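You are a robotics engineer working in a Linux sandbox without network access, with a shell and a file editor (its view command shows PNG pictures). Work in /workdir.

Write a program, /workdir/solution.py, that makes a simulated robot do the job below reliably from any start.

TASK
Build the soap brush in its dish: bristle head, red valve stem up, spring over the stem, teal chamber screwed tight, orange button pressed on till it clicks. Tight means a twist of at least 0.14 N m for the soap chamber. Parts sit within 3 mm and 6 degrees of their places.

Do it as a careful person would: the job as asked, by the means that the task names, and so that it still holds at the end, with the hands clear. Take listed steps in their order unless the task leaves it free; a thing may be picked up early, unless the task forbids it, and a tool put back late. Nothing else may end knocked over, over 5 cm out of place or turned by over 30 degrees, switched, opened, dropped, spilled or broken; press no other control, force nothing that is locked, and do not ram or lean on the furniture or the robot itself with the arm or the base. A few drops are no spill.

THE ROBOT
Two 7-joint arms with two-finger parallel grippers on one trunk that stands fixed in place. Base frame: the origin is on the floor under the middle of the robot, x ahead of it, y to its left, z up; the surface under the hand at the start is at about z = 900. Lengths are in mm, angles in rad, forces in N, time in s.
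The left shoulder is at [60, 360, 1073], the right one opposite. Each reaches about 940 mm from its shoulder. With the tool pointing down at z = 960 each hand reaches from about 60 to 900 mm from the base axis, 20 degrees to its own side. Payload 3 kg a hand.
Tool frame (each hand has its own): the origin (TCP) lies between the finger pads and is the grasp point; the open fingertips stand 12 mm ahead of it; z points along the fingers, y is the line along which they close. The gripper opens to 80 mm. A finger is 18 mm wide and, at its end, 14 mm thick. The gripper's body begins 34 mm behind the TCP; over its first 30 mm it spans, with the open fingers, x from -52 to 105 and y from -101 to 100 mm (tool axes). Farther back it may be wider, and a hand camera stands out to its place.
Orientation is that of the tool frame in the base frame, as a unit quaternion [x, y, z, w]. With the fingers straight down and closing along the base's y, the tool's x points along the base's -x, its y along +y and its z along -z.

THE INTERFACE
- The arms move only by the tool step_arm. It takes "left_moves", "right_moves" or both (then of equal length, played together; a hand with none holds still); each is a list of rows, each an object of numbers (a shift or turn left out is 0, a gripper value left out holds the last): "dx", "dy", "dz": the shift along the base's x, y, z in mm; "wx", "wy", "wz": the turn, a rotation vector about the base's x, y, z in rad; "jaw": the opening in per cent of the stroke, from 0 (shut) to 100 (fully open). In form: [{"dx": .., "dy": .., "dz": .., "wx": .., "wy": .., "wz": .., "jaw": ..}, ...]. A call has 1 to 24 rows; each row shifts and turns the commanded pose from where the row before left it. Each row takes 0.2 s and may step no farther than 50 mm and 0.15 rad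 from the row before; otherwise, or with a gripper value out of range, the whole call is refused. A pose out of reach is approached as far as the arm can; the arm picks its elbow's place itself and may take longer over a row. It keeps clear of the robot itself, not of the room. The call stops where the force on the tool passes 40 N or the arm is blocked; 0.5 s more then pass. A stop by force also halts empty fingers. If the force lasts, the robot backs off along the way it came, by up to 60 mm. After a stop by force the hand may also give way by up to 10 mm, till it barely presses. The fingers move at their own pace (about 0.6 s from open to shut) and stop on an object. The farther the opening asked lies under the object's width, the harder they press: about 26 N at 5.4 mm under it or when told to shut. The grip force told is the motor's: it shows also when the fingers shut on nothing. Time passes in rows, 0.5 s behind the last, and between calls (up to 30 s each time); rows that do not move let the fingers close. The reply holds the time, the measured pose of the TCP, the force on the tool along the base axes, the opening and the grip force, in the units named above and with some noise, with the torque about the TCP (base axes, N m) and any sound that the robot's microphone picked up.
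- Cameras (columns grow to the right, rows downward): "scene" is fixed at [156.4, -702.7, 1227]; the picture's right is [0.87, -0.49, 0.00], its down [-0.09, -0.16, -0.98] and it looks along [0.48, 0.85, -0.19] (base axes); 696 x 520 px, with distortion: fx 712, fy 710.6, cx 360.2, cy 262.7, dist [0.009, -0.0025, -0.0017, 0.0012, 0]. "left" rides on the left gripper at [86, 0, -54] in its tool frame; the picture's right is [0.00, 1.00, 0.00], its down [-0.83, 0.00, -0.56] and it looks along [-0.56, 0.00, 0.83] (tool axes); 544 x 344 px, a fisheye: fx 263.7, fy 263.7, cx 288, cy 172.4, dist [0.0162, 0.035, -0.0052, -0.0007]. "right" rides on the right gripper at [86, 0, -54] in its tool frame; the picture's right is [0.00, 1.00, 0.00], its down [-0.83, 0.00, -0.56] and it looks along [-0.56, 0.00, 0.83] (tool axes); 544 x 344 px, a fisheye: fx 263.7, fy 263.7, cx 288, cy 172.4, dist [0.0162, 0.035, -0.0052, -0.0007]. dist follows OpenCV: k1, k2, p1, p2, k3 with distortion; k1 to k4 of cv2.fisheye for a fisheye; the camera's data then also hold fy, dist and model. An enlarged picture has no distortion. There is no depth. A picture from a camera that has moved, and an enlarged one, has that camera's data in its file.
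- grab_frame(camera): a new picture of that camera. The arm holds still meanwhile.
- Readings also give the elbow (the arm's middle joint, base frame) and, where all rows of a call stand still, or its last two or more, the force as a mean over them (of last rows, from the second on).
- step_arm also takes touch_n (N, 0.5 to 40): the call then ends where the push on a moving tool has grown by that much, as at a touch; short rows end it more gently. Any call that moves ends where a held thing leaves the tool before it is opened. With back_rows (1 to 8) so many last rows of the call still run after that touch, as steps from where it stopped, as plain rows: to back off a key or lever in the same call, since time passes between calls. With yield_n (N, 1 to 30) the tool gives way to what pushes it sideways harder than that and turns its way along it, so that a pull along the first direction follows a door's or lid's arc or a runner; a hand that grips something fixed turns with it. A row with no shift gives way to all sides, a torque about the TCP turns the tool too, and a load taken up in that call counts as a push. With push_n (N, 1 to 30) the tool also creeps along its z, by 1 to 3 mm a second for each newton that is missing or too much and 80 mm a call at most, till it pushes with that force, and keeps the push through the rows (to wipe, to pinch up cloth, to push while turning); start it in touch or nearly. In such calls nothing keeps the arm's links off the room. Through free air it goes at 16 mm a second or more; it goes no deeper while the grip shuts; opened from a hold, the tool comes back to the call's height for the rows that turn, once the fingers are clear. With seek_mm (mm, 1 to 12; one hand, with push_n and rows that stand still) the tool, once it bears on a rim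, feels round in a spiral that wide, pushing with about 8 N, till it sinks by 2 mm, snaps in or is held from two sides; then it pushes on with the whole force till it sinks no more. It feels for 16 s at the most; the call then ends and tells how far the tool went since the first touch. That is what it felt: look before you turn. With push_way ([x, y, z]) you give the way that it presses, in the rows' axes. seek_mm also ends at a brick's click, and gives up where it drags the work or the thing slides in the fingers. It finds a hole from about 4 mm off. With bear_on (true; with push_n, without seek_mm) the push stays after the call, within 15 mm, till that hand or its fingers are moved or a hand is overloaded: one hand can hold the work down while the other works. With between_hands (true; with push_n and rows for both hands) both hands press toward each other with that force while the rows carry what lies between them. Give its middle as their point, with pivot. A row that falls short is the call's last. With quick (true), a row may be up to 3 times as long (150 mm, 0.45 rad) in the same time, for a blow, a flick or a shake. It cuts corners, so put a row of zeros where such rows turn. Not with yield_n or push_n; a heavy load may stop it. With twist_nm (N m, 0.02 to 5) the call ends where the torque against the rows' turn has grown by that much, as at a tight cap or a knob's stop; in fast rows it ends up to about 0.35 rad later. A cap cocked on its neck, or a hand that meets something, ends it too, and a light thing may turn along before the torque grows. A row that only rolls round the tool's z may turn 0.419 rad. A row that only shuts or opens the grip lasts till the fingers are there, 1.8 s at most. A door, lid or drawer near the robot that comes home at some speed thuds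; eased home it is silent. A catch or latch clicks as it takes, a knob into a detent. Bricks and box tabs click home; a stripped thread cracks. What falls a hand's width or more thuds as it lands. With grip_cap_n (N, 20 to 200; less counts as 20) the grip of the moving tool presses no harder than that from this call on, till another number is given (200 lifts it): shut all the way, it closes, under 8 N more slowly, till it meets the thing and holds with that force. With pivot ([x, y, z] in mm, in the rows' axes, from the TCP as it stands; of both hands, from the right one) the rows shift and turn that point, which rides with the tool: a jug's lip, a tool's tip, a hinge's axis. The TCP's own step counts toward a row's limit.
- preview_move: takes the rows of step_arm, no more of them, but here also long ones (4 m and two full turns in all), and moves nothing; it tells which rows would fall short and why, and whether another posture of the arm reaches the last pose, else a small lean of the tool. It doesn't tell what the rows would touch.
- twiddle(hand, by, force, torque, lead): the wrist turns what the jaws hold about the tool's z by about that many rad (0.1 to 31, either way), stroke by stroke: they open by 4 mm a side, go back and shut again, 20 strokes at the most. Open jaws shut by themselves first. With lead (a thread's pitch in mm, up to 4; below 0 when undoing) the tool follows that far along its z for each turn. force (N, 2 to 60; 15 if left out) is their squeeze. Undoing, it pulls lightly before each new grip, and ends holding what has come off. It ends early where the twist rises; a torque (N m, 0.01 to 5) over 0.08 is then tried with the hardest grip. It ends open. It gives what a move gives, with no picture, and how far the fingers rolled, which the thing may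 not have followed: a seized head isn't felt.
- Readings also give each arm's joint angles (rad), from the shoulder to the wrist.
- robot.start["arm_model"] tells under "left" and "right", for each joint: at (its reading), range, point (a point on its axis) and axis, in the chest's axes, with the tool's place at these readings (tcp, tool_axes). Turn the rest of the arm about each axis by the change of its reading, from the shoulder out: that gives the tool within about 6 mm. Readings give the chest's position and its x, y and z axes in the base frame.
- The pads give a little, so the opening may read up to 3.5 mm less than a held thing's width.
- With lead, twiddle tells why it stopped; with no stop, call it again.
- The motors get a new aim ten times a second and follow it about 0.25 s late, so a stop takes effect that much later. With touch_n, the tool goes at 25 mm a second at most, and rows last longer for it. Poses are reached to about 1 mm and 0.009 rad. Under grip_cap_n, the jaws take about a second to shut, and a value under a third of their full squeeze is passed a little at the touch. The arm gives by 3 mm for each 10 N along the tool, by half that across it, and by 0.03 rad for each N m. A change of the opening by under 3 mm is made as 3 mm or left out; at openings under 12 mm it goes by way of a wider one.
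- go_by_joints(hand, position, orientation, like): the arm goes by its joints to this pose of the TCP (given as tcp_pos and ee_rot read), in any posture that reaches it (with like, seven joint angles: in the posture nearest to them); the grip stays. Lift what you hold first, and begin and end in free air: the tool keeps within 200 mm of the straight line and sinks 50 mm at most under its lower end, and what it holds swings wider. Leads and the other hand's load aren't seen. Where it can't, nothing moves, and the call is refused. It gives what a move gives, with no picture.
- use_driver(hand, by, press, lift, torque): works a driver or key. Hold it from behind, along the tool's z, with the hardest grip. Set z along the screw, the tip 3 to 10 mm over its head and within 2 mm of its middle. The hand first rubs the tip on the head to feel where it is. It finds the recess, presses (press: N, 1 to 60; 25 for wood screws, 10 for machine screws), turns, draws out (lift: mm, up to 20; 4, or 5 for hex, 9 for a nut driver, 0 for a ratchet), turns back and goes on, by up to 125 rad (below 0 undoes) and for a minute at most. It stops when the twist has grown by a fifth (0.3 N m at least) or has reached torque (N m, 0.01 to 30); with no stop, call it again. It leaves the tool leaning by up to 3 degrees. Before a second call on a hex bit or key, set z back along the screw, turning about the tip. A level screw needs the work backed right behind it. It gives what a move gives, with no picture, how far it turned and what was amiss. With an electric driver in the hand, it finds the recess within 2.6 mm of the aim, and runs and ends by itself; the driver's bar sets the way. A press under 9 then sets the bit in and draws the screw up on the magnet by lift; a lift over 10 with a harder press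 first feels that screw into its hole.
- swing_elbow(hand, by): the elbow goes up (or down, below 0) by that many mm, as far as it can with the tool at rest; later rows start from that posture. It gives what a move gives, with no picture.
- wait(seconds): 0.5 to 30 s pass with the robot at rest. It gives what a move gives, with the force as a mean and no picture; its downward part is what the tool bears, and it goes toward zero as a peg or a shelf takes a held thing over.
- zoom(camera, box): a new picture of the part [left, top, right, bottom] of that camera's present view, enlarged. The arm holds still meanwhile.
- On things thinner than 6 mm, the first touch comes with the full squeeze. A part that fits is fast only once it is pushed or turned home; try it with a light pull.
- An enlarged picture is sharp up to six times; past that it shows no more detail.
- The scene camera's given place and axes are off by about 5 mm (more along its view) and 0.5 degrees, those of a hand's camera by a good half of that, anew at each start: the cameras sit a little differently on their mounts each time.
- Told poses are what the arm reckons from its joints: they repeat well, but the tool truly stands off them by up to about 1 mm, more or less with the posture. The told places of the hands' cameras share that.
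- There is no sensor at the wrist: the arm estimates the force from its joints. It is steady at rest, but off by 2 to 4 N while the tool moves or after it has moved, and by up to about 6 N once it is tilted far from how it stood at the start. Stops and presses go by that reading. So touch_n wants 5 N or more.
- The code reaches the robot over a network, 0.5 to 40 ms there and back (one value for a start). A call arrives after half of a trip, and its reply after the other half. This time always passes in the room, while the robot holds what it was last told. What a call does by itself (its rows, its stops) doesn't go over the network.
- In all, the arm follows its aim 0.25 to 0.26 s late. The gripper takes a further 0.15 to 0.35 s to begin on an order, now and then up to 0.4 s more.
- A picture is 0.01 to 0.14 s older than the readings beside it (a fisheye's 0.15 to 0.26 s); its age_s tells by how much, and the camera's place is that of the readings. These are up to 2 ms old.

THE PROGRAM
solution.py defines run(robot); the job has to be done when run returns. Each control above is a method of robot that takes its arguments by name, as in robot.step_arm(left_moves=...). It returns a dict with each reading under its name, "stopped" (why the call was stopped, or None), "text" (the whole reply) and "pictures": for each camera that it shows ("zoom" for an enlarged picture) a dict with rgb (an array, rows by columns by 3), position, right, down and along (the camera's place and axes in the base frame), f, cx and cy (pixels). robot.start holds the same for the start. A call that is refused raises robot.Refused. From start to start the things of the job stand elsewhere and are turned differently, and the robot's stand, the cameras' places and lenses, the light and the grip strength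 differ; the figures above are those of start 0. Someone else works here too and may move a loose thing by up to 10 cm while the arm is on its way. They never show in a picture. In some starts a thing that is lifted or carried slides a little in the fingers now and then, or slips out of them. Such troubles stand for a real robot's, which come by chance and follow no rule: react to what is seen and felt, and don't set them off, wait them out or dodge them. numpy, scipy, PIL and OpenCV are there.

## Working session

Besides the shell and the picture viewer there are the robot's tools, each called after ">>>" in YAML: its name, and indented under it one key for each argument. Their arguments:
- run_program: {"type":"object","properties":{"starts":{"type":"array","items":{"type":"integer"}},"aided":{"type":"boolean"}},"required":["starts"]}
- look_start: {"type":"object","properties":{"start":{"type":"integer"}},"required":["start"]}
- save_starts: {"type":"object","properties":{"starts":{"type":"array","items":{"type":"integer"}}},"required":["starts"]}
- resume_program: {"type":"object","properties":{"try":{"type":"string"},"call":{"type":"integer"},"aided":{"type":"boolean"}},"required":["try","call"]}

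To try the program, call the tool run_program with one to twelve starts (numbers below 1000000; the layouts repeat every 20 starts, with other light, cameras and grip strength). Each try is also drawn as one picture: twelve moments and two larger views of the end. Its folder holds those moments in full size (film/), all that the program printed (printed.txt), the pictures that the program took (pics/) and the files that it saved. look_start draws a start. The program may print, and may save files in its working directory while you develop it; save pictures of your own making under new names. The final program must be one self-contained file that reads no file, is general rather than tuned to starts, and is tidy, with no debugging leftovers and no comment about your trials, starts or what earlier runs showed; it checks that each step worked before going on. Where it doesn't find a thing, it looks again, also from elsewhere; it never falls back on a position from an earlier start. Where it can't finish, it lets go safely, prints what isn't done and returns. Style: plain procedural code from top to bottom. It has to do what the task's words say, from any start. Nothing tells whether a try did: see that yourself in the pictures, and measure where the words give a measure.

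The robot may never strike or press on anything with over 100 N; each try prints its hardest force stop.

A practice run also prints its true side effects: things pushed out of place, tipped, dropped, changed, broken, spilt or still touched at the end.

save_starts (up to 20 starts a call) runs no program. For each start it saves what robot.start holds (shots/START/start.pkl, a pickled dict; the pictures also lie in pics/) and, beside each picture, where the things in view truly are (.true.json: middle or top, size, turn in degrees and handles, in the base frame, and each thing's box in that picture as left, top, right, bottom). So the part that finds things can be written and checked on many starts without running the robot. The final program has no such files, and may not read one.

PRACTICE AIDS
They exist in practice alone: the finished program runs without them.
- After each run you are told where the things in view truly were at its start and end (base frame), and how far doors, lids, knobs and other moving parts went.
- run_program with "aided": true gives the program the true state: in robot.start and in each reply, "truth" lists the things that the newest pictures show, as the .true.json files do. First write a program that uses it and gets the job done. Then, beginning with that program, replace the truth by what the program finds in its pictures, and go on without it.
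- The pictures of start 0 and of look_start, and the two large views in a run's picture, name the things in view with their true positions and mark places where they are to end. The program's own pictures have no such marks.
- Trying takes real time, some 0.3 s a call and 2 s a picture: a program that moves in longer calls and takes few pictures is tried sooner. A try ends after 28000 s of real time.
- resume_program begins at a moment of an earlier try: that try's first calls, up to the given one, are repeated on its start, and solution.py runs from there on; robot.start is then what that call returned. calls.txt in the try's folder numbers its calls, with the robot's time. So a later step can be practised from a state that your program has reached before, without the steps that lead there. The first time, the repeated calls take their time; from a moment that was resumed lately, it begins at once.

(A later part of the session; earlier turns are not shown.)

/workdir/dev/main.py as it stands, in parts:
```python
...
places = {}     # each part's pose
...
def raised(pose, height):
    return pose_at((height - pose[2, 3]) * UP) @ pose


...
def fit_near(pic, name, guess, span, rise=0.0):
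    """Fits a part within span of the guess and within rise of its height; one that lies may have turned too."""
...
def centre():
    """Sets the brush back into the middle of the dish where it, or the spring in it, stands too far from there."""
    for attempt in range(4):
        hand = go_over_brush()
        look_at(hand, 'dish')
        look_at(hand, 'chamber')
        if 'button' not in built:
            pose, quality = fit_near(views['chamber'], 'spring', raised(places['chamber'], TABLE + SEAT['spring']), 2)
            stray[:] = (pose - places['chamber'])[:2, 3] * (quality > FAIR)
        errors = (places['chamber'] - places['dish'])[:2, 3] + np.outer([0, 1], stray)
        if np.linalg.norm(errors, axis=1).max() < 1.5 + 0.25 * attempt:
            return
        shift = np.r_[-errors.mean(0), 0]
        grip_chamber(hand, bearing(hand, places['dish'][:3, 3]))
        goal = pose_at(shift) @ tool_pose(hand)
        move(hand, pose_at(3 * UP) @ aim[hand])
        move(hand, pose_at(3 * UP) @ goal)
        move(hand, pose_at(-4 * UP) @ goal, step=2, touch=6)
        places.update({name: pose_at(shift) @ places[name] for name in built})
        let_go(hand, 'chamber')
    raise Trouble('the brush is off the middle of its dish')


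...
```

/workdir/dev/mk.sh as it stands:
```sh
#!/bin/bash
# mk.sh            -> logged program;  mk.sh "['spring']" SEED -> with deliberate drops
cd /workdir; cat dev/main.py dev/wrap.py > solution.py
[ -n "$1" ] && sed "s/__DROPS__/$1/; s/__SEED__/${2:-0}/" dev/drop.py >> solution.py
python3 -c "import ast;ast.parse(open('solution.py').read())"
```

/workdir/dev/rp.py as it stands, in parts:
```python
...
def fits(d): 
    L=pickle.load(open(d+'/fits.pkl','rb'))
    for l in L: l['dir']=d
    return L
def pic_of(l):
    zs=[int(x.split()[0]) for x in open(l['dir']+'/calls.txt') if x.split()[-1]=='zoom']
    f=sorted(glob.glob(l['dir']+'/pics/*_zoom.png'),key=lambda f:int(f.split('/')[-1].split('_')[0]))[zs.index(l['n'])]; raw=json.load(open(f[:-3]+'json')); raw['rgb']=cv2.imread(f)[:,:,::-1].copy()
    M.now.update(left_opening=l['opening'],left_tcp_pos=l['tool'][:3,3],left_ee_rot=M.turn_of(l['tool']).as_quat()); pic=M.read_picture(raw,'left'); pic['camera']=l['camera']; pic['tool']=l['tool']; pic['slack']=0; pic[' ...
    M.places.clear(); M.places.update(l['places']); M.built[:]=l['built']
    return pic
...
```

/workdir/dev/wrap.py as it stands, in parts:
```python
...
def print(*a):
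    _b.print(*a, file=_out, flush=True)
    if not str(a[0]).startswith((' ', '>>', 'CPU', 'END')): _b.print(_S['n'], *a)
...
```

```bash
cd /workdir && cat > dev/cen2.py <<'E'
import sys,glob; sys.path.insert(0,'dev')
from rp import *
out=[]
for d in sorted(sum((glob.glob(a) for a in sys.argv[1:]),[])):
    L=fits(d)
    k=[i for i,l in enumerate(L) if l['name']=='chamber' and l['f']=='fit_resting' and 'button' not in l['built'] and 'chamber' in l['built'] and l['pose'][2,3]<941 and L[i-1]['name']=='dish']
    if not k: continue
    l=L[k[0]]; pic=pic_of(l); M.places['chamber']=l['pose']
    pose,q=M.fit_near(pic,'spring',M.raised(l['pose'],957),2)
    e=(l['pose']-L[k[0]-1]['pose'])[:2,3]; s=(pose-l['pose'])[:2,3]
    out.append([np.hypot(*e),np.hypot(*(e+s))])
O=np.array(out); print(len(O),'old rule',(O[:,0]>1.15).mean(),{t:round((O.max(1)>t).mean(),2) for t in (1.5,1.7,1.8,2.0)}); print(np.sort(O[:,0])[-10:],np.sort(O[:,1])[-10:])
E
python3 dev/cen2.py 'runs/04[2689]_start*' 'runs/050_start*'
```

```text
51 old rule 0.43137254901960786 {1.5: np.float64(0.51), 1.7: np.float64(0.43), 1.8: np.float64(0.39), 2.0: np.float64(0.35)}
[1.66 1.69 1.72 1.77 1.82 1.86 1.87 1.91 2.18 2.46] [2.43 2.46 2.53 2.54 2.57 2.67 2.86 2.92 3.11 3.47]
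```

```bash
cd /workdir && sed -i 's/\.max() < 1.5 + 0.25 \* attempt:/.max() < 1.7 + 0.2 * attempt:/' dev/main.py && grep -n "attempt" dev/main.py && cp dev/main.py dev/main_v8.py && dev/mk.sh
```

```text
1132:    for attempt in range(4):
1140:        if np.linalg.norm(errors, axis=1).max() < 1.7 + 0.2 * attempt:
```

>>> run_program:
  starts: [136,137,138,139,140,141,142,143,144,145,146,147]
  aided: false

```text
start 136: the program ran to its end; ended at 224 s after 132 calls; force stops 0; side effects: none; picture: runs/051_start136/film.png
truly, at the start (base frame, mm): brush dish middle [409.0, 26.0, 908.0], turned -45.0 degrees; bristle head middle [471.0, -148.0, 923.0], turned -158.0 degrees; brush valve middle [450.0, 83.0, 922.0], turned -120.0 degrees; valve spring middle [550.0, -72.0, 912.0], turned 83.0 degrees; soap chamber middle [577.0, -10.0, 926.0], turned 70.0 degrees; push button middle [468.0, -39.0, 912.0], turned -80.0 degrees; kitchen scale tare button middle [584.0, 119.0, 919.0], slid to -0.0 (shut 0.0, open 2.0); kitchen scale middle [601.0, 219.0, 909.0], turned -42.0 degrees; kitchen roll middle [749.0, 425.0, 1024.0], turned -45.0 degrees; milk jug middle [799.0, 269.0, 950.0], turned -135.0 degrees; dish cloth middle [755.0, 16.0, 904.0], its own corners [[621.0, 16.0, 903.0], [755.0, -117.0, 904.0], [886.0, 18.0, 903.0], [754.0, 146.0, 903.0]], 100% lying open
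truly, at the end (base frame, mm): brush dish middle [410.0, 25.0, 908.0], turned -46.0 degrees; bristle head middle [409.0, 26.0, 928.0], turned 139.0 degrees; brush valve middle [409.0, 27.0, 961.0], turned 130.0 degrees; valve spring middle [410.0, 26.0, 969.0], turned 85.0 degrees; soap chamber middle [409.0, 26.0, 965.0], turned 2.0 degrees; push button middle [409.0, 26.0, 997.0], turned 56.0 degrees; kitchen scale tare button middle [584.0, 119.0, 919.0], slid to -0.0 (shut 0.0, open 2.0); kitchen scale middle [601.0, 219.0, 909.0], turned -42.0 degrees; dish cloth middle [755.0, 16.0, 904.0], its own corners [[621.0, 16.0, 903.0], [755.0, -117.0, 904.0], [886.0, 18.0, 903.0], [754.0, 146.0, 903.0]], 100% lying open
truly, parts that move: kitchen scale tare button slides from 0 (shut) to 2 (open) mm: -0 at the start, -0 to -0 on the way, -0 at the end; blender speed dial turns from 0 (shut) to 120 (open) degrees: 0 at the start, 0 to 0 on the way, 0 at the end; dial turns from 0 (shut) to 355 (open) degrees: 0 at the start, 0 to 0 on the way, 0 at the end; left crockery cupboard door turns from 0 (shut) to 100 (open) degrees: 0 at the start, 0 to 0 on the way, 0 at the end
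131 The brush is built.

start 137: the program ran to its end; ended at 229 s after 147 calls; force stops 0; side effects: none; picture: runs/051_start137/film.png
truly, at the start (base frame, mm): brush dish middle [436.0, 16.0, 908.0], turned -51.0 degrees; bristle head middle [384.0, 112.0, 923.0], turned -40.0 degrees; brush valve middle [347.0, 64.0, 922.0], turned -91.0 degrees; valve spring middle [608.0, -97.0, 912.0], turned 150.0 degrees; soap chamber middle [547.0, -23.0, 926.0], turned -84.0 degrees; push button middle [517.0, 122.0, 912.0], turned -163.0 degrees; kitchen scale tare button middle [620.0, 154.0, 919.0], slid to -0.0 (shut 0.0, open 2.0); kitchen scale middle [636.0, 255.0, 909.0], turned -42.0 degrees; kitchen roll middle [785.0, 460.0, 1024.0], turned -45.0 degrees; milk jug middle [834.0, 304.0, 950.0], turned -135.0 degrees; dish cloth middle [790.0, 51.0, 904.0], its own corners [[656.0, 51.0, 903.0], [790.0, -82.0, 904.0], [922.0, 54.0, 903.0], [790.0, 182.0, 903.0]], 100% lying open; blender speed dial middle [896.0, 147.0, 985.0], turned to 0.0 degrees (shut 0.0, open 120.0); kitchen roll stand middle [785.0, 460.0, 1037.0], turned -45.0 degrees; blender jug middle [979.0, 195.0, 1153.0], turned -45.0 degrees; mug of coffee middle [937.0, -102.0, 947.0], turned -75.0 degrees; blender middle [962.0, 213.0, 975.0], turned -45.0 degrees
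truly, at the end (base frame, mm): brush dish middle [436.0, 16.0, 908.0], turned -52.0 degrees; bristle head middle [435.0, 16.0, 928.0], turned -39.0 degrees; brush valve middle [435.0, 16.0, 961.0], turned -127.0 degrees; valve spring middle [436.0, 15.0, 969.0], turned 79.0 degrees; soap chamber middle [435.0, 16.0, 965.0], turned 180.0 degrees; push button middle [435.0, 16.0, 997.0], turned -103.0 degrees; kitchen scale tare button middle [620.0, 154.0, 919.0], slid to -0.0 (shut 0.0, open 2.0); kitchen scale middle [636.0, 255.0, 909.0], turned -42.0 degrees; dish cloth middle [790.0, 51.0, 904.0], its own corners [[656.0, 51.0, 903.0], [790.0, -82.0, 904.0], [922.0, 54.0, 903.0], [790.0, 182.0, 903.0]], 100% lying open
truly, parts that move: kitchen scale tare button slides from 0 (shut) to 2 (open) mm: -0 at the start, -0 to -0 on the way, -0 at the end; blender speed dial turns from 0 (shut) to 120 (open) degrees: 0 at the start, 0 to 0 on the way, 0 at the end; dial turns from 0 (shut) to 355 (open) degrees: 0 at the start, 0 to 0 on the way, 0 at the end
146 The brush is built.

start 138: the program ran to its end; ended at 283 s after 155 calls; force stops 0; side effects: none; picture: runs/051_start138/film.png
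truly, at the start (base frame, mm): brush dish middle [694.0, 104.0, 908.0], turned -109.0 degrees; bristle head middle [795.0, 221.0, 923.0], turned 129.0 degrees; brush valve middle [608.0, -2.0, 922.0], turned 123.0 degrees; valve spring middle [817.0, -24.0, 912.0], turned 108.0 degrees; soap chamber middle [765.0, -101.0, 926.0], turned 58.0 degrees; push button middle [671.0, -1.0, 912.0], turned 86.0 degrees
truly, at the end (base frame, mm): brush dish middle [696.0, 104.0, 908.0], turned -113.0 degrees; bristle head middle [697.0, 103.0, 928.0], turned 39.0 degrees; brush valve middle [697.0, 103.0, 961.0], turned 55.0 degrees; valve spring middle [696.0, 103.0, 969.0], turned 62.0 degrees; soap chamber middle [697.0, 103.0, 965.0], turned -35.0 degrees; push button middle [697.0, 103.0, 997.0], turned 125.0 degrees; kitchen scale tare button middle [897.0, 71.0, 919.0], slid to -0.0 (shut 0.0, open 2.0); kitchen scale middle [980.0, 130.0, 909.0], turned -87.0 degrees; dish cloth middle [945.0, -122.0, 904.0], its own corners [[850.0, -28.0, 903.0], [851.0, -217.0, 904.0], [1039.0, -214.0, 903.0], [1037.0, -30.0, 903.0]], 100% lying open
truly, parts that move: kitchen scale tare button slides from 0 (shut) to 2 (open) mm: -0 at the start, -0 to -0 on the way, -0 at the end; blender speed dial turns from 0 (shut) to 120 (open) degrees: 0 at the start, 0 to 0 on the way, 0 at the end; left crockery cupboard door turns from 0 (shut) to 100 (open) degrees: 0 at the start, 0 to 0 on the way, 0 at the end; dial turns from 0 (shut) to 355 (open) degrees: 0 at the start, 0 to 0 on the way, 0 at the end
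154 The brush is built.

start 139: the program ran to its end; ended at 238 s after 156 calls; force stops 0; side effects: none; picture: runs/051_start139/film.png
truly, at the start (base frame, mm): brush dish middle [471.0, 9.0, 908.0], turned 141.0 degrees; bristle head middle [331.0, 78.0, 923.0], turned -165.0 degrees; brush valve middle [387.0, 161.0, 922.0], turned 83.0 degrees; valve spring middle [573.0, 71.0, 912.0], turned 120.0 degrees; soap chamber middle [596.0, -16.0, 926.0], turned -9.0 degrees; push button middle [525.0, -82.0, 912.0], turned -110.0 degrees; kitchen scale middle [601.0, 290.0, 909.0], turned -42.0 degrees; kitchen scale tare button middle [584.0, 189.0, 919.0], slid to -0.0 (shut 0.0, open 2.0); knob middle [749.0, 495.0, 1175.0], turned -45.0 degrees; kitchen roll middle [749.0, 495.0, 1024.0], turned -45.0 degrees; milk jug middle [799.0, 340.0, 950.0], turned -135.0 degrees; blender speed dial middle [861.0, 182.0, 985.0], turned to 0.0 degrees (shut 0.0, open 120.0); blender jug middle [944.0, 230.0, 1153.0], turned -45.0 degrees; dish cloth middle [754.0, 87.0, 904.0], its own corners [[621.0, 87.0, 903.0], [755.0, -47.0, 904.0], [886.0, 89.0, 903.0], [754.0, 217.0, 903.0]], 100% lying open; kitchen roll stand middle [749.0, 495.0, 1037.0], turned -45.0 degrees; blender middle [926.0, 248.0, 975.0], turned -45.0 degrees
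truly, at the end (base frame, mm): brush dish middle [472.0, 8.0, 908.0], turned 138.0 degrees; bristle head middle [471.0, 8.0, 928.0], turned 137.0 degrees; brush valve middle [471.0, 8.0, 961.0], turned 12.0 degrees; valve spring middle [471.0, 8.0, 969.0], turned 46.0 degrees; soap chamber middle [471.0, 8.0, 965.0], turned -135.0 degrees; push button middle [471.0, 8.0, 997.0], turned -62.0 degrees; kitchen scale tare button middle [584.0, 189.0, 919.0], slid to -0.0 (shut 0.0, open 2.0); dish cloth middle [754.0, 87.0, 904.0], its own corners [[621.0, 87.0, 903.0], [755.0, -47.0, 904.0], [886.0, 89.0, 903.0], [754.0, 217.0, 903.0]], 100% lying open; kitchen scale middle [601.0, 290.0, 909.0], turned -42.0 degrees
truly, parts that move: kitchen scale tare button slides from 0 (shut) to 2 (open) mm: -0 at the start, -0 to -0 on the way, -0 at the end; blender speed dial turns from 0 (shut) to 120 (open) degrees: 0 at the start, 0 to 0 on the way, 0 at the end; dial turns from 0 (shut) to 355 (open) degrees: 0 at the start, 0 to 0 on the way, 0 at the end
71 Trouble: the chamber is not where it was seen.
155 The brush is built.

start 140: the program ran to its end; ended at 619 s after 539 calls; force stops 0; side effects: sb chamber on the floor; picture: runs/051_start140/film.png
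truly, at the start (base frame, mm): brush dish middle [576.0, -16.0, 908.0], turned -64.0 degrees; bristle head middle [632.0, 106.0, 923.0], turned 133.0 degrees; brush valve middle [748.0, 152.0, 922.0], turned 114.0 degrees; valve spring middle [586.0, -98.0, 912.0], turned -167.0 degrees; soap chamber middle [645.0, -176.0, 926.0], turned -9.0 degrees; push button middle [690.0, -31.0, 912.0], turned 59.0 degrees; kitchen scale tare button middle [797.0, -30.0, 919.0], slid to -0.0 (shut 0.0, open 2.0); kitchen scale middle [880.0, 30.0, 909.0], turned -87.0 degrees
truly, at the end (base frame, mm): brush dish middle [576.0, -16.0, 908.0], turned -64.0 degrees; bristle head middle [576.0, -17.0, 928.0], turned 121.0 degrees; brush valve middle [576.0, -17.0, 961.0], turned 95.0 degrees; valve spring middle [576.0, -17.0, 969.0], turned -162.0 degrees; soap chamber middle [297.0, 61.0, 26.0], turned -13.0 degrees; push button middle [690.0, -31.0, 912.0], turned 59.0 degrees; kitchen scale tare button middle [797.0, -30.0, 919.0], slid to -0.0 (shut 0.0, open 2.0); kitchen scale middle [880.0, 30.0, 909.0], turned -87.0 degrees; dish cloth middle [845.0, -223.0, 903.0], its own corners [[748.0, -132.0, 903.0], [753.0, -321.0, 904.0], [940.0, -316.0, 903.0], [936.0, -127.0, 903.0]], 100% lying open
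truly, parts that move: kitchen scale tare button slides from 0 (shut) to 2 (open) mm: -0 at the start, -0 to -0 on the way, -0 at the end; blender speed dial turns from 0 (shut) to 120 (open) degrees: 0 at the start, 0 to 0 on the way, 0 at the end; left crockery cupboard door turns from 0 (shut) to 100 (open) degrees: 0 at the start, 0 to 0 on the way, 0 at the end; dial turns from 0 (shut) to 355 (open) degrees: 0 at the start, 0 to 0 on the way, 0 at the end
82 Trouble: the chamber slipped out of the fingers.
158 Trouble: cannot see the chamber.
233 Trouble: cannot see the chamber.
310 Trouble: cannot see the chamber.
385 Trouble: cannot see the chamber.
462 Trouble: cannot see the chamber.
539 Trouble: cannot see the chamber.
539 Not done: chamber not in place, button not in place, chamber not tight, button not clicked.

start 141: the program ran to its end; ended at 277 s after 177 calls; force stops 0; side effects: none; picture: runs/051_start141/film.png
truly, at the start (base frame, mm): brush dish middle [434.0, 65.0, 908.0], turned 136.0 degrees; bristle head middle [352.0, 139.0, 923.0], turned -10.0 degrees; brush valve middle [528.0, 94.0, 922.0], turned -121.0 degrees; valve spring middle [609.0, 5.0, 912.0], turned -18.0 degrees; soap chamber middle [539.0, -137.0, 926.0], turned -112.0 degrees; push button middle [510.0, -23.0, 912.0], turned 55.0 degrees; kitchen scale middle [601.0, 219.0, 909.0], turned -42.0 degrees; dish cloth middle [755.0, 16.0, 904.0], its own corners [[621.0, 16.0, 903.0], [755.0, -117.0, 904.0], [886.0, 18.0, 903.0], [754.0, 146.0, 903.0]], 100% lying open; kitchen scale tare button middle [584.0, 119.0, 919.0], slid to -0.0 (shut 0.0, open 2.0); knob middle [749.0, 425.0, 1175.0], turned -45.0 degrees; mug of coffee middle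 [902.0, -138.0, 947.0], turned -75.0 degrees; kitchen roll middle [749.0, 425.0, 1024.0], turned -45.0 degrees; blender speed dial middle [861.0, 112.0, 985.0], turned to 0.0 degrees (shut 0.0, open 120.0)
truly, at the end (base frame, mm): brush dish middle [435.0, 65.0, 908.0], turned 134.0 degrees; bristle head middle [434.0, 66.0, 928.0], turned 26.0 degrees; brush valve middle [435.0, 66.0, 961.0], turned 126.0 degrees; valve spring middle [435.0, 66.0, 969.0], turned -31.0 degrees; soap chamber middle [434.0, 66.0, 965.0], turned -169.0 degrees; push button middle [434.0, 66.0, 997.0], turned 7.0 degrees; kitchen scale tare button middle [584.0, 119.0, 919.0], slid to -0.0 (shut 0.0, open 2.0); kitchen scale middle [601.0, 219.0, 909.0], turned -42.0 degrees; knob middle [749.0, 425.0, 1175.0], turned -45.0 degrees; dish cloth middle [755.0, 16.0, 904.0], its own corners [[621.0, 16.0, 903.0], [755.0, -117.0, 904.0], [886.0, 18.0, 903.0], [754.0, 146.0, 903.0]], 100% lying open; kitchen roll middle [749.0, 425.0, 1024.0], turned -45.0 degrees
truly, parts that move: kitchen scale tare button slides from 0 (shut) to 2 (open) mm: -0 at the start, -0 to -0 on the way, -0 at the end; blender speed dial turns from 0 (shut) to 120 (open) degrees: 0 at the start, 0 to 0 on the way, 0 at the end; dial turns from 0 (shut) to 355 (open) degrees: 0 at the start, 0 to 0 on the way, 0 at the end
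41 Trouble: the head is not where it was seen.
176 The brush is built.

start 142: the program ran to its end; ended at 250 s after 144 calls; force stops 0; side effects: none; picture: runs/051_start142/film.png
truly, at the start (base frame, mm): brush dish middle [692.0, 137.0, 908.0], turned -71.0 degrees; bristle head middle [704.0, 0.0, 923.0], turned -30.0 degrees; brush valve middle [597.0, 73.0, 922.0], turned -56.0 degrees; valve spring middle [631.0, 19.0, 912.0], turned -157.0 degrees; soap chamber middle [683.0, -107.0, 926.0], turned -115.0 degrees; push button middle [808.0, -56.0, 912.0], turned -1.0 degrees
truly, at the end (base frame, mm): brush dish middle [693.0, 137.0, 908.0], turned -76.0 degrees; bristle head middle [694.0, 136.0, 928.0], turned -120.0 degrees; brush valve middle [694.0, 136.0, 961.0], turned -147.0 degrees; valve spring middle [694.0, 136.0, 969.0], turned 161.0 degrees; soap chamber middle [694.0, 136.0, 965.0], turned 88.0 degrees; push button middle [694.0, 136.0, 997.0], turned 15.0 degrees; kitchen scale tare button middle [897.0, 70.0, 919.0], slid to -0.0 (shut 0.0, open 2.0); kitchen scale middle [980.0, 130.0, 909.0], turned -87.0 degrees; dish cloth middle [945.0, -123.0, 904.0], its own corners [[850.0, -28.0, 903.0], [851.0, -217.0, 904.0], [1039.0, -214.0, 903.0], [1037.0, -31.0, 903.0]], 100% lying open
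truly, parts that move: kitchen scale tare button slides from 0 (shut) to 2 (open) mm: -0 at the start, -0 to -0 on the way, -0 at the end; blender speed dial turns from 0 (shut) to 120 (open) degrees: 0 at the start, 0 to 0 on the way, 0 at the end; left crockery cupboard door turns from 0 (shut) to 100 (open) degrees: 0 at the start, 0 to 0 on the way, 0 at the end; dial turns from 0 (shut) to 355 (open) degrees: 0 at the start, 0 to 0 on the way, 0 at the end
143 The brush is built.

start 143: the program ran to its end; ended at 237 s after 149 calls; force stops 0; side effects: none; picture: runs/051_start143/film.png
truly, at the start (base frame, mm): brush dish middle [448.0, 20.0, 908.0], turned -54.0 degrees; bristle head middle [614.0, -89.0, 923.0], turned -88.0 degrees; brush valve middle [493.0, 191.0, 922.0], turned -67.0 degrees; valve spring middle [575.0, -18.0, 912.0], turned 74.0 degrees; soap chamber middle [515.0, -62.0, 926.0], turned 52.0 degrees; push button middle [542.0, 126.0, 912.0], turned 45.0 degrees; kitchen scale middle [636.0, 255.0, 909.0], turned -42.0 degrees; kitchen scale tare button middle [620.0, 154.0, 919.0], slid to -0.0 (shut 0.0, open 2.0); kitchen roll middle [785.0, 460.0, 1024.0], turned -45.0 degrees; kitchen roll stand middle [785.0, 460.0, 1037.0], turned -45.0 degrees; milk jug middle [834.0, 304.0, 950.0], turned -135.0 degrees; dish cloth middle [790.0, 51.0, 904.0], its own corners [[656.0, 51.0, 903.0], [790.0, -82.0, 904.0], [922.0, 54.0, 903.0], [790.0, 182.0, 903.0]], 100% lying open
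truly, at the end (base frame, mm): brush dish middle [448.0, 19.0, 908.0], turned -55.0 degrees; bristle head middle [449.0, 19.0, 928.0], turned -130.0 degrees; brush valve middle [449.0, 18.0, 961.0], turned -126.0 degrees; valve spring middle [449.0, 19.0, 969.0], turned 104.0 degrees; soap chamber middle [449.0, 19.0, 965.0], turned 66.0 degrees; push button middle [449.0, 19.0, 997.0], turned 135.0 degrees; kitchen scale tare button middle [620.0, 154.0, 919.0], slid to -0.0 (shut 0.0, open 2.0); kitchen scale middle [636.0, 255.0, 909.0], turned -42.0 degrees; dish cloth middle [790.0, 51.0, 904.0], its own corners [[656.0, 51.0, 903.0], [790.0, -82.0, 904.0], [922.0, 54.0, 903.0], [790.0, 182.0, 903.0]], 100% lying open
truly, parts that move: kitchen scale tare button slides from 0 (shut) to 2 (open) mm: -0 at the start, -0 to -0 on the way, -0 at the end; blender speed dial turns from 0 (shut) to 120 (open) degrees: 0 at the start, 0 to 0 on the way, 0 at the end; dial turns from 0 (shut) to 355 (open) degrees: 0 at the start, 0 to 0 on the way, 0 at the end; left crockery cupboard door turns from 0 (shut) to 100 (open) degrees: 0 at the start, 0 to 0 on the way, 0 at the end
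148 The brush is built.

start 144: the program ran to its end; ended at 256 s after 153 calls; force stops 0; side effects: none; picture: runs/051_start144/film.png
truly, at the start (base frame, mm): brush dish middle [593.0, -14.0, 908.0], turned -180.0 degrees; bristle head middle [622.0, 183.0, 923.0], turned 93.0 degrees; brush valve middle [558.0, 101.0, 922.0], turned -37.0 degrees; valve spring middle [741.0, 46.0, 912.0], turned -91.0 degrees; soap chamber middle [739.0, -112.0, 926.0], turned 14.0 degrees; push button middle [627.0, 89.0, 912.0], turned -140.0 degrees
truly, at the end (base frame, mm): brush dish middle [593.0, -14.0, 908.0], turned 179.0 degrees; bristle head middle [594.0, -15.0, 928.0], turned 31.0 degrees; brush valve middle [594.0, -15.0, 961.0], turned -89.0 degrees; valve spring middle [594.0, -15.0, 969.0], turned -176.0 degrees; soap chamber middle [594.0, -15.0, 965.0], turned -66.0 degrees; push button middle [594.0, -15.0, 997.0], turned -131.0 degrees; kitchen scale tare button middle [847.0, 20.0, 919.0], slid to -0.0 (shut 0.0, open 2.0); dish cloth middle [895.0, -173.0, 904.0], its own corners [[800.0, -78.0, 903.0], [801.0, -267.0, 904.0], [989.0, -264.0, 903.0], [987.0, -81.0, 903.0]], 100% lying open; kitchen scale middle [930.0, 80.0, 909.0], turned -87.0 degrees
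truly, parts that move: kitchen scale tare button slides from 0 (shut) to 2 (open) mm: -0 at the start, -0 to -0 on the way, -0 at the end; blender speed dial turns from 0 (shut) to 120 (open) degrees: 0 at the start, 0 to 0 on the way, 0 at the end; dial turns from 0 (shut) to 355 (open) degrees: 0 at the start, 0 to 0 on the way, 0 at the end; left crockery cupboard door turns from 0 (shut) to 100 (open) degrees: 0 at the start, 0 to 0 on the way, 0 at the end
152 The brush is built.

start 145: the program ran to its end; ended at 263 s after 163 calls; force stops 0; side effects: none; picture: runs/051_start145/film.png
truly, at the start (base frame, mm): brush dish middle [392.0, 21.0, 908.0], turned -114.0 degrees; bristle head middle [615.0, -84.0, 923.0], turned 119.0 degrees; brush valve middle [540.0, 4.0, 922.0], turned 78.0 degrees; valve spring middle [488.0, 84.0, 912.0], turned 30.0 degrees; soap chamber middle [501.0, -68.0, 926.0], turned 152.0 degrees; push button middle [541.0, -134.0, 912.0], turned 50.0 degrees; kitchen scale tare button middle [584.0, 119.0, 919.0], slid to -0.0 (shut 0.0, open 2.0); kitchen scale middle [601.0, 219.0, 909.0], turned -42.0 degrees; knob middle [749.0, 425.0, 1175.0], turned -45.0 degrees; kitchen roll middle [749.0, 425.0, 1024.0], turned -45.0 degrees; mug of coffee middle [902.0, -138.0, 947.0], turned -75.0 degrees; milk jug middle [799.0, 269.0, 950.0], turned -135.0 degrees; dish cloth middle [755.0, 16.0, 904.0], its own corners [[621.0, 16.0, 903.0], [755.0, -117.0, 904.0], [886.0, 18.0, 903.0], [754.0, 146.0, 903.0]], 100% lying open; kitchen roll stand middle [749.0, 425.0, 1037.0], turned -45.0 degrees
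truly, at the end (base frame, mm): brush dish middle [392.0, 20.0, 908.0], turned -115.0 degrees; bristle head middle [391.0, 21.0, 928.0], turned 72.0 degrees; brush valve middle [391.0, 20.0, 961.0], turned 59.0 degrees; valve spring middle [392.0, 20.0, 969.0], turned -52.0 degrees; soap chamber middle [391.0, 21.0, 965.0], turned -31.0 degrees; push button middle [391.0, 21.0, 997.0], turned 34.0 degrees; kitchen scale tare button middle [584.0, 119.0, 919.0], slid to -0.0 (shut 0.0, open 2.0); kitchen scale middle [601.0, 219.0, 909.0], turned -42.0 degrees; dish cloth middle [755.0, 16.0, 904.0], its own corners [[621.0, 16.0, 903.0], [755.0, -117.0, 904.0], [886.0, 18.0, 903.0], [754.0, 146.0, 903.0]], 100% lying open
truly, parts that move: kitchen scale tare button slides from 0 (shut) to 2 (open) mm: -0 at the start, -0 to -0 on the way, -0 at the end; blender speed dial turns from 0 (shut) to 120 (open) degrees: 0 at the start, 0 to 0 on the way, 0 at the end; dial turns from 0 (shut) to 355 (open) degrees: 0 at the start, 0 to 0 on the way, 0 at the end; left crockery cupboard door turns from 0 (shut) to 100 (open) degrees: 0 at the start, 0 to 0 on the way, 0 at the end
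62 Trouble: the chamber slipped out of the fingers.
162 The brush is built.

start 146: the program ran to its end; ended at 213 s after 131 calls; force stops 0; side effects: none; picture: runs/051_start146/film.png
truly, at the start (base frame, mm): brush dish middle [497.0, 75.0, 908.0], turned -36.0 degrees; bristle head middle [534.0, 189.0, 923.0], turned -133.0 degrees; brush valve middle [528.0, -39.0, 922.0], turned -73.0 degrees; valve spring middle [441.0, 19.0, 912.0], turned -42.0 degrees; soap chamber middle [585.0, -81.0, 926.0], turned 72.0 degrees; push button middle [701.0, 4.0, 912.0], turned 42.0 degrees; kitchen scale tare button middle [655.0, 189.0, 919.0], slid to -0.0 (shut 0.0, open 2.0); kitchen scale middle [672.0, 290.0, 909.0], turned -42.0 degrees; knob middle [820.0, 495.0, 1175.0], turned -45.0 degrees; kitchen roll middle [820.0, 495.0, 1024.0], turned -45.0 degrees; milk jug middle [870.0, 339.0, 950.0], turned -135.0 degrees; blender speed dial middle [931.0, 182.0, 985.0], turned to 0.0 degrees (shut 0.0, open 120.0); dish cloth middle [825.0, 86.0, 904.0], its own corners [[692.0, 86.0, 903.0], [826.0, -47.0, 904.0], [957.0, 89.0, 903.0], [825.0, 217.0, 903.0]], 100% lying open; blender lid middle [997.0, 247.0, 1262.0], turned -45.0 degrees; blender jug middle [1015.0, 230.0, 1153.0], turned -45.0 degrees; kitchen roll stand middle [820.0, 495.0, 1037.0], turned -45.0 degrees
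truly, at the end (base frame, mm): brush dish middle [498.0, 75.0, 908.0], turned -39.0 degrees; bristle head middle [499.0, 76.0, 928.0], turned 146.0 degrees; brush valve middle [499.0, 76.0, 961.0], turned -135.0 degrees; valve spring middle [499.0, 76.0, 969.0], turned -147.0 degrees; soap chamber middle [499.0, 76.0, 965.0], turned 11.0 degrees; push button middle [499.0, 76.0, 997.0], turned 52.0 degrees; kitchen scale tare button middle [655.0, 189.0, 919.0], slid to -0.0 (shut 0.0, open 2.0); kitchen scale middle [672.0, 290.0, 909.0], turned -42.0 degrees; dish cloth middle [825.0, 86.0, 904.0], its own corners [[692.0, 86.0, 903.0], [826.0, -47.0, 904.0], [957.0, 89.0, 903.0], [825.0, 217.0, 903.0]], 100% lying open
truly, parts that move: kitchen scale tare button slides from 0 (shut) to 2 (open) mm: -0 at the start, -0 to -0 on the way, -0 at the end; blender speed dial turns from 0 (shut) to 120 (open) degrees: 0 at the start, 0 to 0 on the way, 0 at the end; left crockery cupboard door turns from 0 (shut) to 100 (open) degrees: 0 at the start, 0 to 0 on the way, 0 at the end; dial turns from 0 (shut) to 355 (open) degrees: 0 at the start, 0 to 0 on the way, 0 at the end
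130 The brush is built.

start 147: the program ran to its end; ended at 231 s after 158 calls; force stops 0; side effects: none; picture: runs/051_start147/film.png
truly, at the start (base frame, mm): brush dish middle [416.0, -71.0, 908.0], turned 63.0 degrees; bristle head middle [365.0, 54.0, 923.0], turned -175.0 degrees; brush valve middle [376.0, 163.0, 922.0], turned -7.0 degrees; valve spring middle [607.0, -132.0, 912.0], turned 65.0 degrees; soap chamber middle [558.0, -81.0, 926.0], turned 155.0 degrees; push button middle [508.0, -8.0, 912.0], turned -30.0 degrees; knob middle [750.0, 424.0, 1175.0], turned -45.0 degrees; kitchen scale middle [601.0, 219.0, 909.0], turned -42.0 degrees; kitchen scale tare button middle [584.0, 118.0, 919.0], slid to -0.0 (shut 0.0, open 2.0); kitchen roll middle [750.0, 424.0, 1024.0], turned -45.0 degrees; milk jug middle [799.0, 269.0, 950.0], turned -135.0 degrees; blender lid middle [926.0, 177.0, 1262.0], turned -45.0 degrees; blender jug middle [944.0, 159.0, 1153.0], turned -45.0 degrees; blender speed dial middle [861.0, 111.0, 985.0], turned to 0.0 degrees (shut 0.0, open 120.0); kitchen roll stand middle [750.0, 424.0, 1037.0], turned -45.0 degrees; mug of coffee middle [902.0, -138.0, 947.0], turned -75.0 degrees
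truly, at the end (base frame, mm): brush dish middle [417.0, -71.0, 908.0], turned 61.0 degrees; bristle head middle [417.0, -72.0, 928.0], turned 139.0 degrees; brush valve middle [416.0, -71.0, 961.0], turned -66.0 degrees; valve spring middle [416.0, -71.0, 969.0], turned 1.0 degrees; soap chamber middle [417.0, -72.0, 965.0], turned 89.0 degrees; push button middle [417.0, -71.0, 998.0], turned -72.0 degrees; kitchen scale tare button middle [584.0, 118.0, 919.0], slid to -0.0 (shut 0.0, open 2.0); kitchen scale middle [601.0, 219.0, 909.0], turned -42.0 degrees; dish cloth middle [755.0, 16.0, 904.0], its own corners [[621.0, 16.0, 903.0], [755.0, -118.0, 904.0], [886.0, 18.0, 903.0], [755.0, 146.0, 903.0]], 100% lying open
truly, parts that move: kitchen scale tare button slides from 0 (shut) to 2 (open) mm: -0 at the start, -0 to -0 on the way, -0 at the end; blender speed dial turns from 0 (shut) to 120 (open) degrees: 0 at the start, 0 to 0 on the way, 0 at the end; left crockery cupboard door turns from 0 (shut) to 100 (open) degrees: 0 at the start, 0 to 0 on the way, 0 at the end; dial turns from 0 (shut) to 355 (open) degrees: 0 at the start, 0 to 0 on the way, 0 at the end
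157 The brush is built.
```

```bash
cd /workdir; sed -n '/>> pick chamber/,$p' runs/051_start140/log.txt | cut -c1-230 | head -48; grep -h -B3 "Trouble: .* slipped" runs/0{39,4,5}*_start*/log.txt | grep -E "^ +[0-9]+ t|Trouble" | cut -c1-200 | tail -60
```

```text
>> pick chamber
   67 t95 l n15  [ 380.1  440.5 1218.3] yaw0 lean0.2 o23.9 F[-0.5 -1.5  0.6] Tz-0.01  
   68 t99 r n20  [ 576.1  -15.  1011.4] yaw-6 lean0.1 o80.0 F[-0.6 -0.8 -0.6] Tz-0.04  
   69   fit_resting dish q1.17 [578.5 -15.4 892.2 t0.0] true ?  0.3s
   70 t103 r n12  [ 578.   -15.3 1011.2] yaw74 lean0.1 o80.0 F[ 1.9  0.2 -0.6] Tz-0.14  
   71   fit_resting dish q1.24 [574.9 -15.3 891.2 t0.0] true ?  0.3s
   72 t106 r n12  [ 575.4  -15.6 1011.3] yaw148 lean0.1 o80.0 F[0.2 0.8 1.5] Tz-0.03  
   73   fit_resting dish q1.33 [573.9 -18.4 892.0 t0.0] true ?  0.3s
   74 t110 r n15  [ 645.9 -179.9 1008.6] yaw47 lean0.1 o80.0 F[ 0.3  1.  -1.1] Tz-0.03  
   75 t111 r n1  [ 645.9 -179.9 1008.6] yaw47 lean0.1 o71.9 F[ 0.3  0.9 -1.1] Tz-0.04  
   76   fit_resting chamber q1.16 [645.7 -176.9 900.0 t0.0] true ?  0.0s
   77 t113 r n4  [ 646.  -177.4 1008.8] yaw62 lean0.1 o71.9 F[ 2.1  1.  -0.8] Tz-0.16  
   78   fit_resting chamber q1.08 [645.6 -176.8 900.0 t0.0] true ?  0.0s
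   79 t114 r n3  [ 646.  -177.3 1008.8] yaw62 lean0.1 o71.9 F[ 2.   0.9 -0.8] Tz-0.16  
   80 t118 r n16 {'touch_n': 6} [ 645.  -176.8  928.9] yaw62 lean0.1 o71.9 F[ 2.3 -2.  -0.8] Tz-0.04  
   81 t119 r n1  [ 645.  -176.9  928.8] yaw62 lean0.1 o51.5 F[ 2.  -1.9 -0.8] Tz-0.04  
>> put chamber
   82 t121 r n6  [ 644.9 -177.1 1025.5] yaw62 lean0.2 o41.5 F[ 3.2 -1.3 -2.2] Tz0.02 STOP stopped in row 5 (right hand): the held thing left the tool; the commanded pose is now the measured one 
Trouble: the chamber slipped out of the fingers.
>> free_hands
>> review
   83 t123 r n8  [ 576.   -17.1 1011.2] yaw34 lean0.3 o0.0 F[ 0.  -0.1 -1.7] Tz-0.09  
   84   fit_resting dish q1.20 [576.5 -17.6 900.0 t0.0] true ?  0.1s
   85   fit_askew head q1.07 [576.5 -17.6 905.0 t0.0] true ?  0.1s
   86   fit_askew valve q0.87 [576.4 -18.4 939.0 t0.0] true ?  0.0s
   87   fit_askew spring q0.90 [576.7 -18.6 957.0 t0.0] true ?  0.1s
>> search
   88 t125 r n1  [ 576.   -17.3 1011.2] yaw34 lean0.3 o80.0 F[ 0.  -0.1 -1.7] Tz-0.09  HEARD thud, thud
   89 t127 r n10  [ 540.1 -209.8 1139.8] yaw17 lean0.3 o80.0 F[ 1.   1.1 -2.2] Tz-0.06  
  103 t145 r n13  [ 647.  -184.5 1139.9] yaw103 lean0.3 o80.0 F[ 0.2 -0.6 -0.9] Tz-0.07  
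  117 t158 r n21  [ 610.9 -140.1 1140.4] yaw-46 lean0.1 o80.0 F[ 1.5 -0.9 -0.9] Tz-0.01  
  131 t173 r n14  [ 553.7  -92.3 1139.9] yaw49 lean0.1 o80.0 F[ 0.2 -0.4 -0.9] Tz-0.1  
  145 t188 r n20  [ 621.5  -13.1 1139.8] yaw186 lean0.2 o80.0 F[ 0.4 -2.5 -2.2] Tz-0.02  
Trouble: cannot see the chamber.
>> free_hands
>> review
  159 t200 r n22  [ 577.8  -17.3 1012.2] yaw34 lean0.1 o80.0 F[-0.8  0.8  0.6] Tz0.05  
  160   fit_resting dish q1.21 [576.5 -17.4 900.0 t0.0] true ?  0.1s
  161   fit_askew head q1.16 [576.7 -17.5 905.0 t0.0] true ?  0.1s
  162   fit_askew valve q0.81 [576.6 -18.2 939.0 t0.0] true ?  0.0s
  163   fit_askew spring q0.90 [576.8 -18.6 957.0 t0.0] true ?  0.1s
>> search
  164 t203 r n10  [ 540.5 -209.  1140. ] yaw17 lean0.4 o80.0 F[ 3.2  0.1 -1.6] Tz-0.07  
  178 t222 r n13  [ 648.2 -183.7 1139.8] yaw103 lean0.1 o80.0 F[ 0.  -0.5 -1.7] Tz0.03  
  192 t235 r n21  [ 609.8 -140.1 1139.9] yaw-46 lean0.3 o80.0 F[ 0.5 -1.  -1.6] Tz-0.01  
  206 t252 r n14  [ 553.1  -92.2 1140.1] yaw49 lean0.4 o80.0 F[ 0.7 -1.7 -2.7] Tz0.08  
  220 t265 r n20  [ 623.3  -12.6 1140.1] yaw187 lean0.4 o80.0 F[ 0.7 -1.3 -1.7] Tz-0.07  
Trouble: cannot see the chamber.
   26 t38 l n4  [598.1  73.  959.6] yaw-28 lean0.2 o52.4 F[ 1.8  0.1 -1.6] Tz0.1  
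   31 t45 l n8 {'touch_n': 6} [ 603.2   72.8 1008.1] yaw-28 lean0.1 o0.0 F[0.5 0.8 2.3] Tz0.01 STOP DROP 
Trouble: the head slipped out of the fingers.
   45 t60 l n3  [600.3  73.  995.9] yaw-28 lean0.3 o7.2 F[-1.3 -0.3  0.2] Tz0.1  
   50 t66 l n9 {'touch_n': 6} [ 603.6   69.4 1043.4] yaw-28 lean0.2 o0.0 F[ 0.2 -0.5  0.2] Tz0.04 STOP DROP 
Trouble: the valve slipped out of the fingers.
   39 t57 l n3  [406.8  12.  995.8] yaw-45 lean0.2 o7.3 F[ 0.1  0.2 -1. ] Tz0.04  
   44 t63 l n9 {'touch_n': 6} [ 406.4   11.2 1043.8] yaw-45 lean0.2 o0.0 F[ 0.1 -0.6 -0.4] Tz-0.04 STOP DROP 
Trouble: the valve slipped out of the fingers.
   65 t90 l n3  [ 406.4   12.2 1014. ] yaw-45 lean0.2 o13.9 F[ 0.6 -0.2 -0.6] Tz-0.02  
   70 t97 l n14 {'touch_n': 6} [ 407.5   17.7 1063.1] yaw-45 lean0.2 o0.0 F[ 0.1  0.1 -0.6] Tz0.0 STOP DROP 
Trouble: the spring slipped out of the fingers.
  115 t217 l n3  [ 407.6    9.2 1023.1] yaw-45 lean0.2 o51.5 F[ 0.9  0.8 -1.5] Tz-0.09  
  120 t226 l n18 {'touch_n': 6} [ 402.8    5.9 1049. ] yaw-45 lean0.2 o0.0 F[ 1.   0.5 -0.4] Tz-0.12 STOP DROP 
Trouble: the chamber slipped out of the fingers.
   49 t70 l n3  [454.5 -39.8 994.7] yaw-45 lean0.1 o7.4 F[-0.2  2.   1.2] Tz0.02  
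   54 t76 l n9 {'touch_n': 6} [ 454.2  -33.  1043.2] yaw-45 lean0.3 o0.0 F[-0.9  0.2 -0.1] Tz-0.02 STOP DROP 
Trouble: the valve slipped out of the fingers.
   84 t145 l n3  [ 453.   -38.9 1014.2] yaw-46 lean0.3 o14.1 F[-0.6  0.8  0.3] Tz-0.01  
   89 t152 l n13 {'touch_n': 6} [ 458.9  -39.4 1063.6] yaw-46 lean0.3 o0.0 F[-0.2  0.6  0.8] Tz-0.03 STOP DROP 
Trouble: the spring slipped out of the fingers.
  137 t315 l n3  [ 454.6  -39.5 1022.6] yaw-45 lean5.8 o51.4 F[-2.1  1.7 -1.8] Tz0.17  
  142 t324 l n18 {'touch_n': 6} [ 457.5  -43.3 1048.3] yaw-45 lean5.9 o0.0 F[-0.4 -0.3 -1.6] Tz0.07 STOP DROP 
Trouble: the chamber slipped out of the fingers.
   38 t59 l n3  [ 559.9 -165.4  995.5] yaw-47 lean0.0 o7.2 F[-0.5 -1.9  2.3] Tz-0.05  
   43 t65 l n9 {'touch_n': 6} [ 560.1 -166.4 1044.3] yaw-47 lean0.1 o0.0 F[0.7 0.5 0.7] Tz0.01 STOP DROP 
Trouble: the valve slipped out of the fingers.
  100 t313 l n3  [ 560.7 -165.8 1014.4] yaw-136 lean0.1 o13.9 F[-0.9 -0.4  2. ] Tz0.06  
  105 t319 l n13 {'touch_n': 6} [ 561.  -165.9 1060.8] yaw-137 lean0.1 o0.0 F[-1.1 -1.7  1.2] Tz0.02 STOP DROP 
Trouble: the spring slipped out of the fingers.
  122 t341 l n3  [ 561.4 -165.7 1021. ] yaw-46 lean0.2 o51.6 F[-0.6 -0.3  0.7] Tz-0.04  
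  127 t350 l n17 {'touch_n': 6} [ 556.8 -165.3 1047.2] yaw-46 lean0.2 o0.0 F[-1.  -1.4 -1.6] Tz-0.01 STOP DROP 
Trouble: the chamber slipped out of the fingers.
   62 t97 l n3  [617.3  13.6 995.2] yaw-32 lean0.3 o7.2 F[0.3 0.1 0.6] Tz0.04  
   67 t103 l n9 {'touch_n': 6} [ 619.3   14.5 1043. ] yaw-32 lean0.3 o0.0 F[0.5 0.  0.2] Tz-0.05 STOP DROP 
Trouble: the valve slipped out of the fingers.
   86 t125 l n3  [ 618.6   13.3 1014. ] yaw-32 lean0.3 o14.0 F[-1.2 -0.3  0. ] Tz-0.05  
   91 t131 l n14 {'touch_n': 6} [ 618.    11.4 1059.9] yaw-32 lean0.2 o0.0 F[-1.9  0.7  0.1] Tz-0.05 STOP DROP 
Trouble: the spring slipped out of the fingers.
  108 t153 l n3  [ 617.7   13.7 1022.2] yaw-32 lean0.3 o51.6 F[-1.5  0.7 -0.3] Tz-0.07  
  113 t162 l n17 {'touch_n': 6} [ 619.6   11.3 1048.5] yaw-32 lean0.2 o0.0 F[-1.1 -1.7 -0.7] Tz-0.01 STOP DROP 
Trouble: the chamber slipped out of the fingers.
   44 t60 r n1  [386.8 161.1 936. ] yaw58 lean0.2 o7.5 F[ 0.   1.2 -1.3] Tz-0.06  
   45 t62 r n5  [ 386.4  160.9 1002.5] yaw58 lean0.2 o0.0 F[-1.7  1.2  0.4] Tz-0.12 STOP stopped in row 5 (right hand): the held thing left the tool; the commanded pose is now the measured one 
Trouble: the valve slipped out of the fingers.
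   43 t52 r n1  [330.7  78.4 933.8] yaw58 lean0.3 o52.8 F[-0.2 -1.   0. ] Tz0.14  
   44 t54 r n5  [ 331.5   78.4 1000. ] yaw58 lean0.3 o31.0 F[ 1.4 -1.2 -0.1] Tz-0.26 STOP stopped in row 4 (right hand): the held thing left the tool; the commanded pose is now the measured one 
Trouble: the head slipped out of the fingers.
   84 t121 l n1  [ 539.3 -136.4  928.2] yaw-46 lean0.3 o51.5 F[1.4 0.5 1.7] Tz-0.06  
   85 t123 l n6  [ 538.9 -136.8 1024.7] yaw-46 lean0.1 o33.6 F[0.7 1.3 0.7] Tz0.01 STOP stopped in row 6 (left hand): the held thing left the tool; the commanded pose is now the measured one 
Trouble: the chamber slipped out of the fingers.
   56 t85 l n1  [335.8 120.  933.8] yaw34 lean0.3 o52.5 F[0.2 0.  1.1] Tz0.12  
   57 t87 l n5  [ 335.2  120.5 1000.3] yaw34 lean0.1 o28.3 F[-0.6  1.1 -0.8] Tz0.02 STOP stopped in row 5 (left hand): the held thing left the tool; the commanded pose is now the measured one 
Trouble: the head slipped out of the fingers.
   81 t119 r n1  [ 645.  -176.9  928.8] yaw62 lean0.1 o51.5 F[ 2.  -1.9 -0.8] Tz-0.04  
   82 t121 r n6  [ 644.9 -177.1 1025.5] yaw62 lean0.2 o41.5 F[ 3.2 -1.3 -2.2] Tz0.02 STOP stopped in row 5 (right hand): the held thing left the tool; the commanded pose is now the measured one 
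Trouble: the chamber slipped out of the fingers.
   61 t92 l n1  [501.2 -68.1 929.4] yaw-44 lean0.1 o51.2 F[ 0.7 -0.9 -0.4] Tz0.17  
   62 t93 l n6  [ 500.7  -67.4 1027.4] yaw-44 lean0.1 o35.5 F[ 0.9 -0.3 -1. ] Tz-0.13 STOP stopped in row 6 (left hand): the held thing left the tool; the commanded pose is now the measured one 
Trouble: the chamber slipped out of the fingers.grep: runs/039*_start*/log.txt: No such file or directory
```

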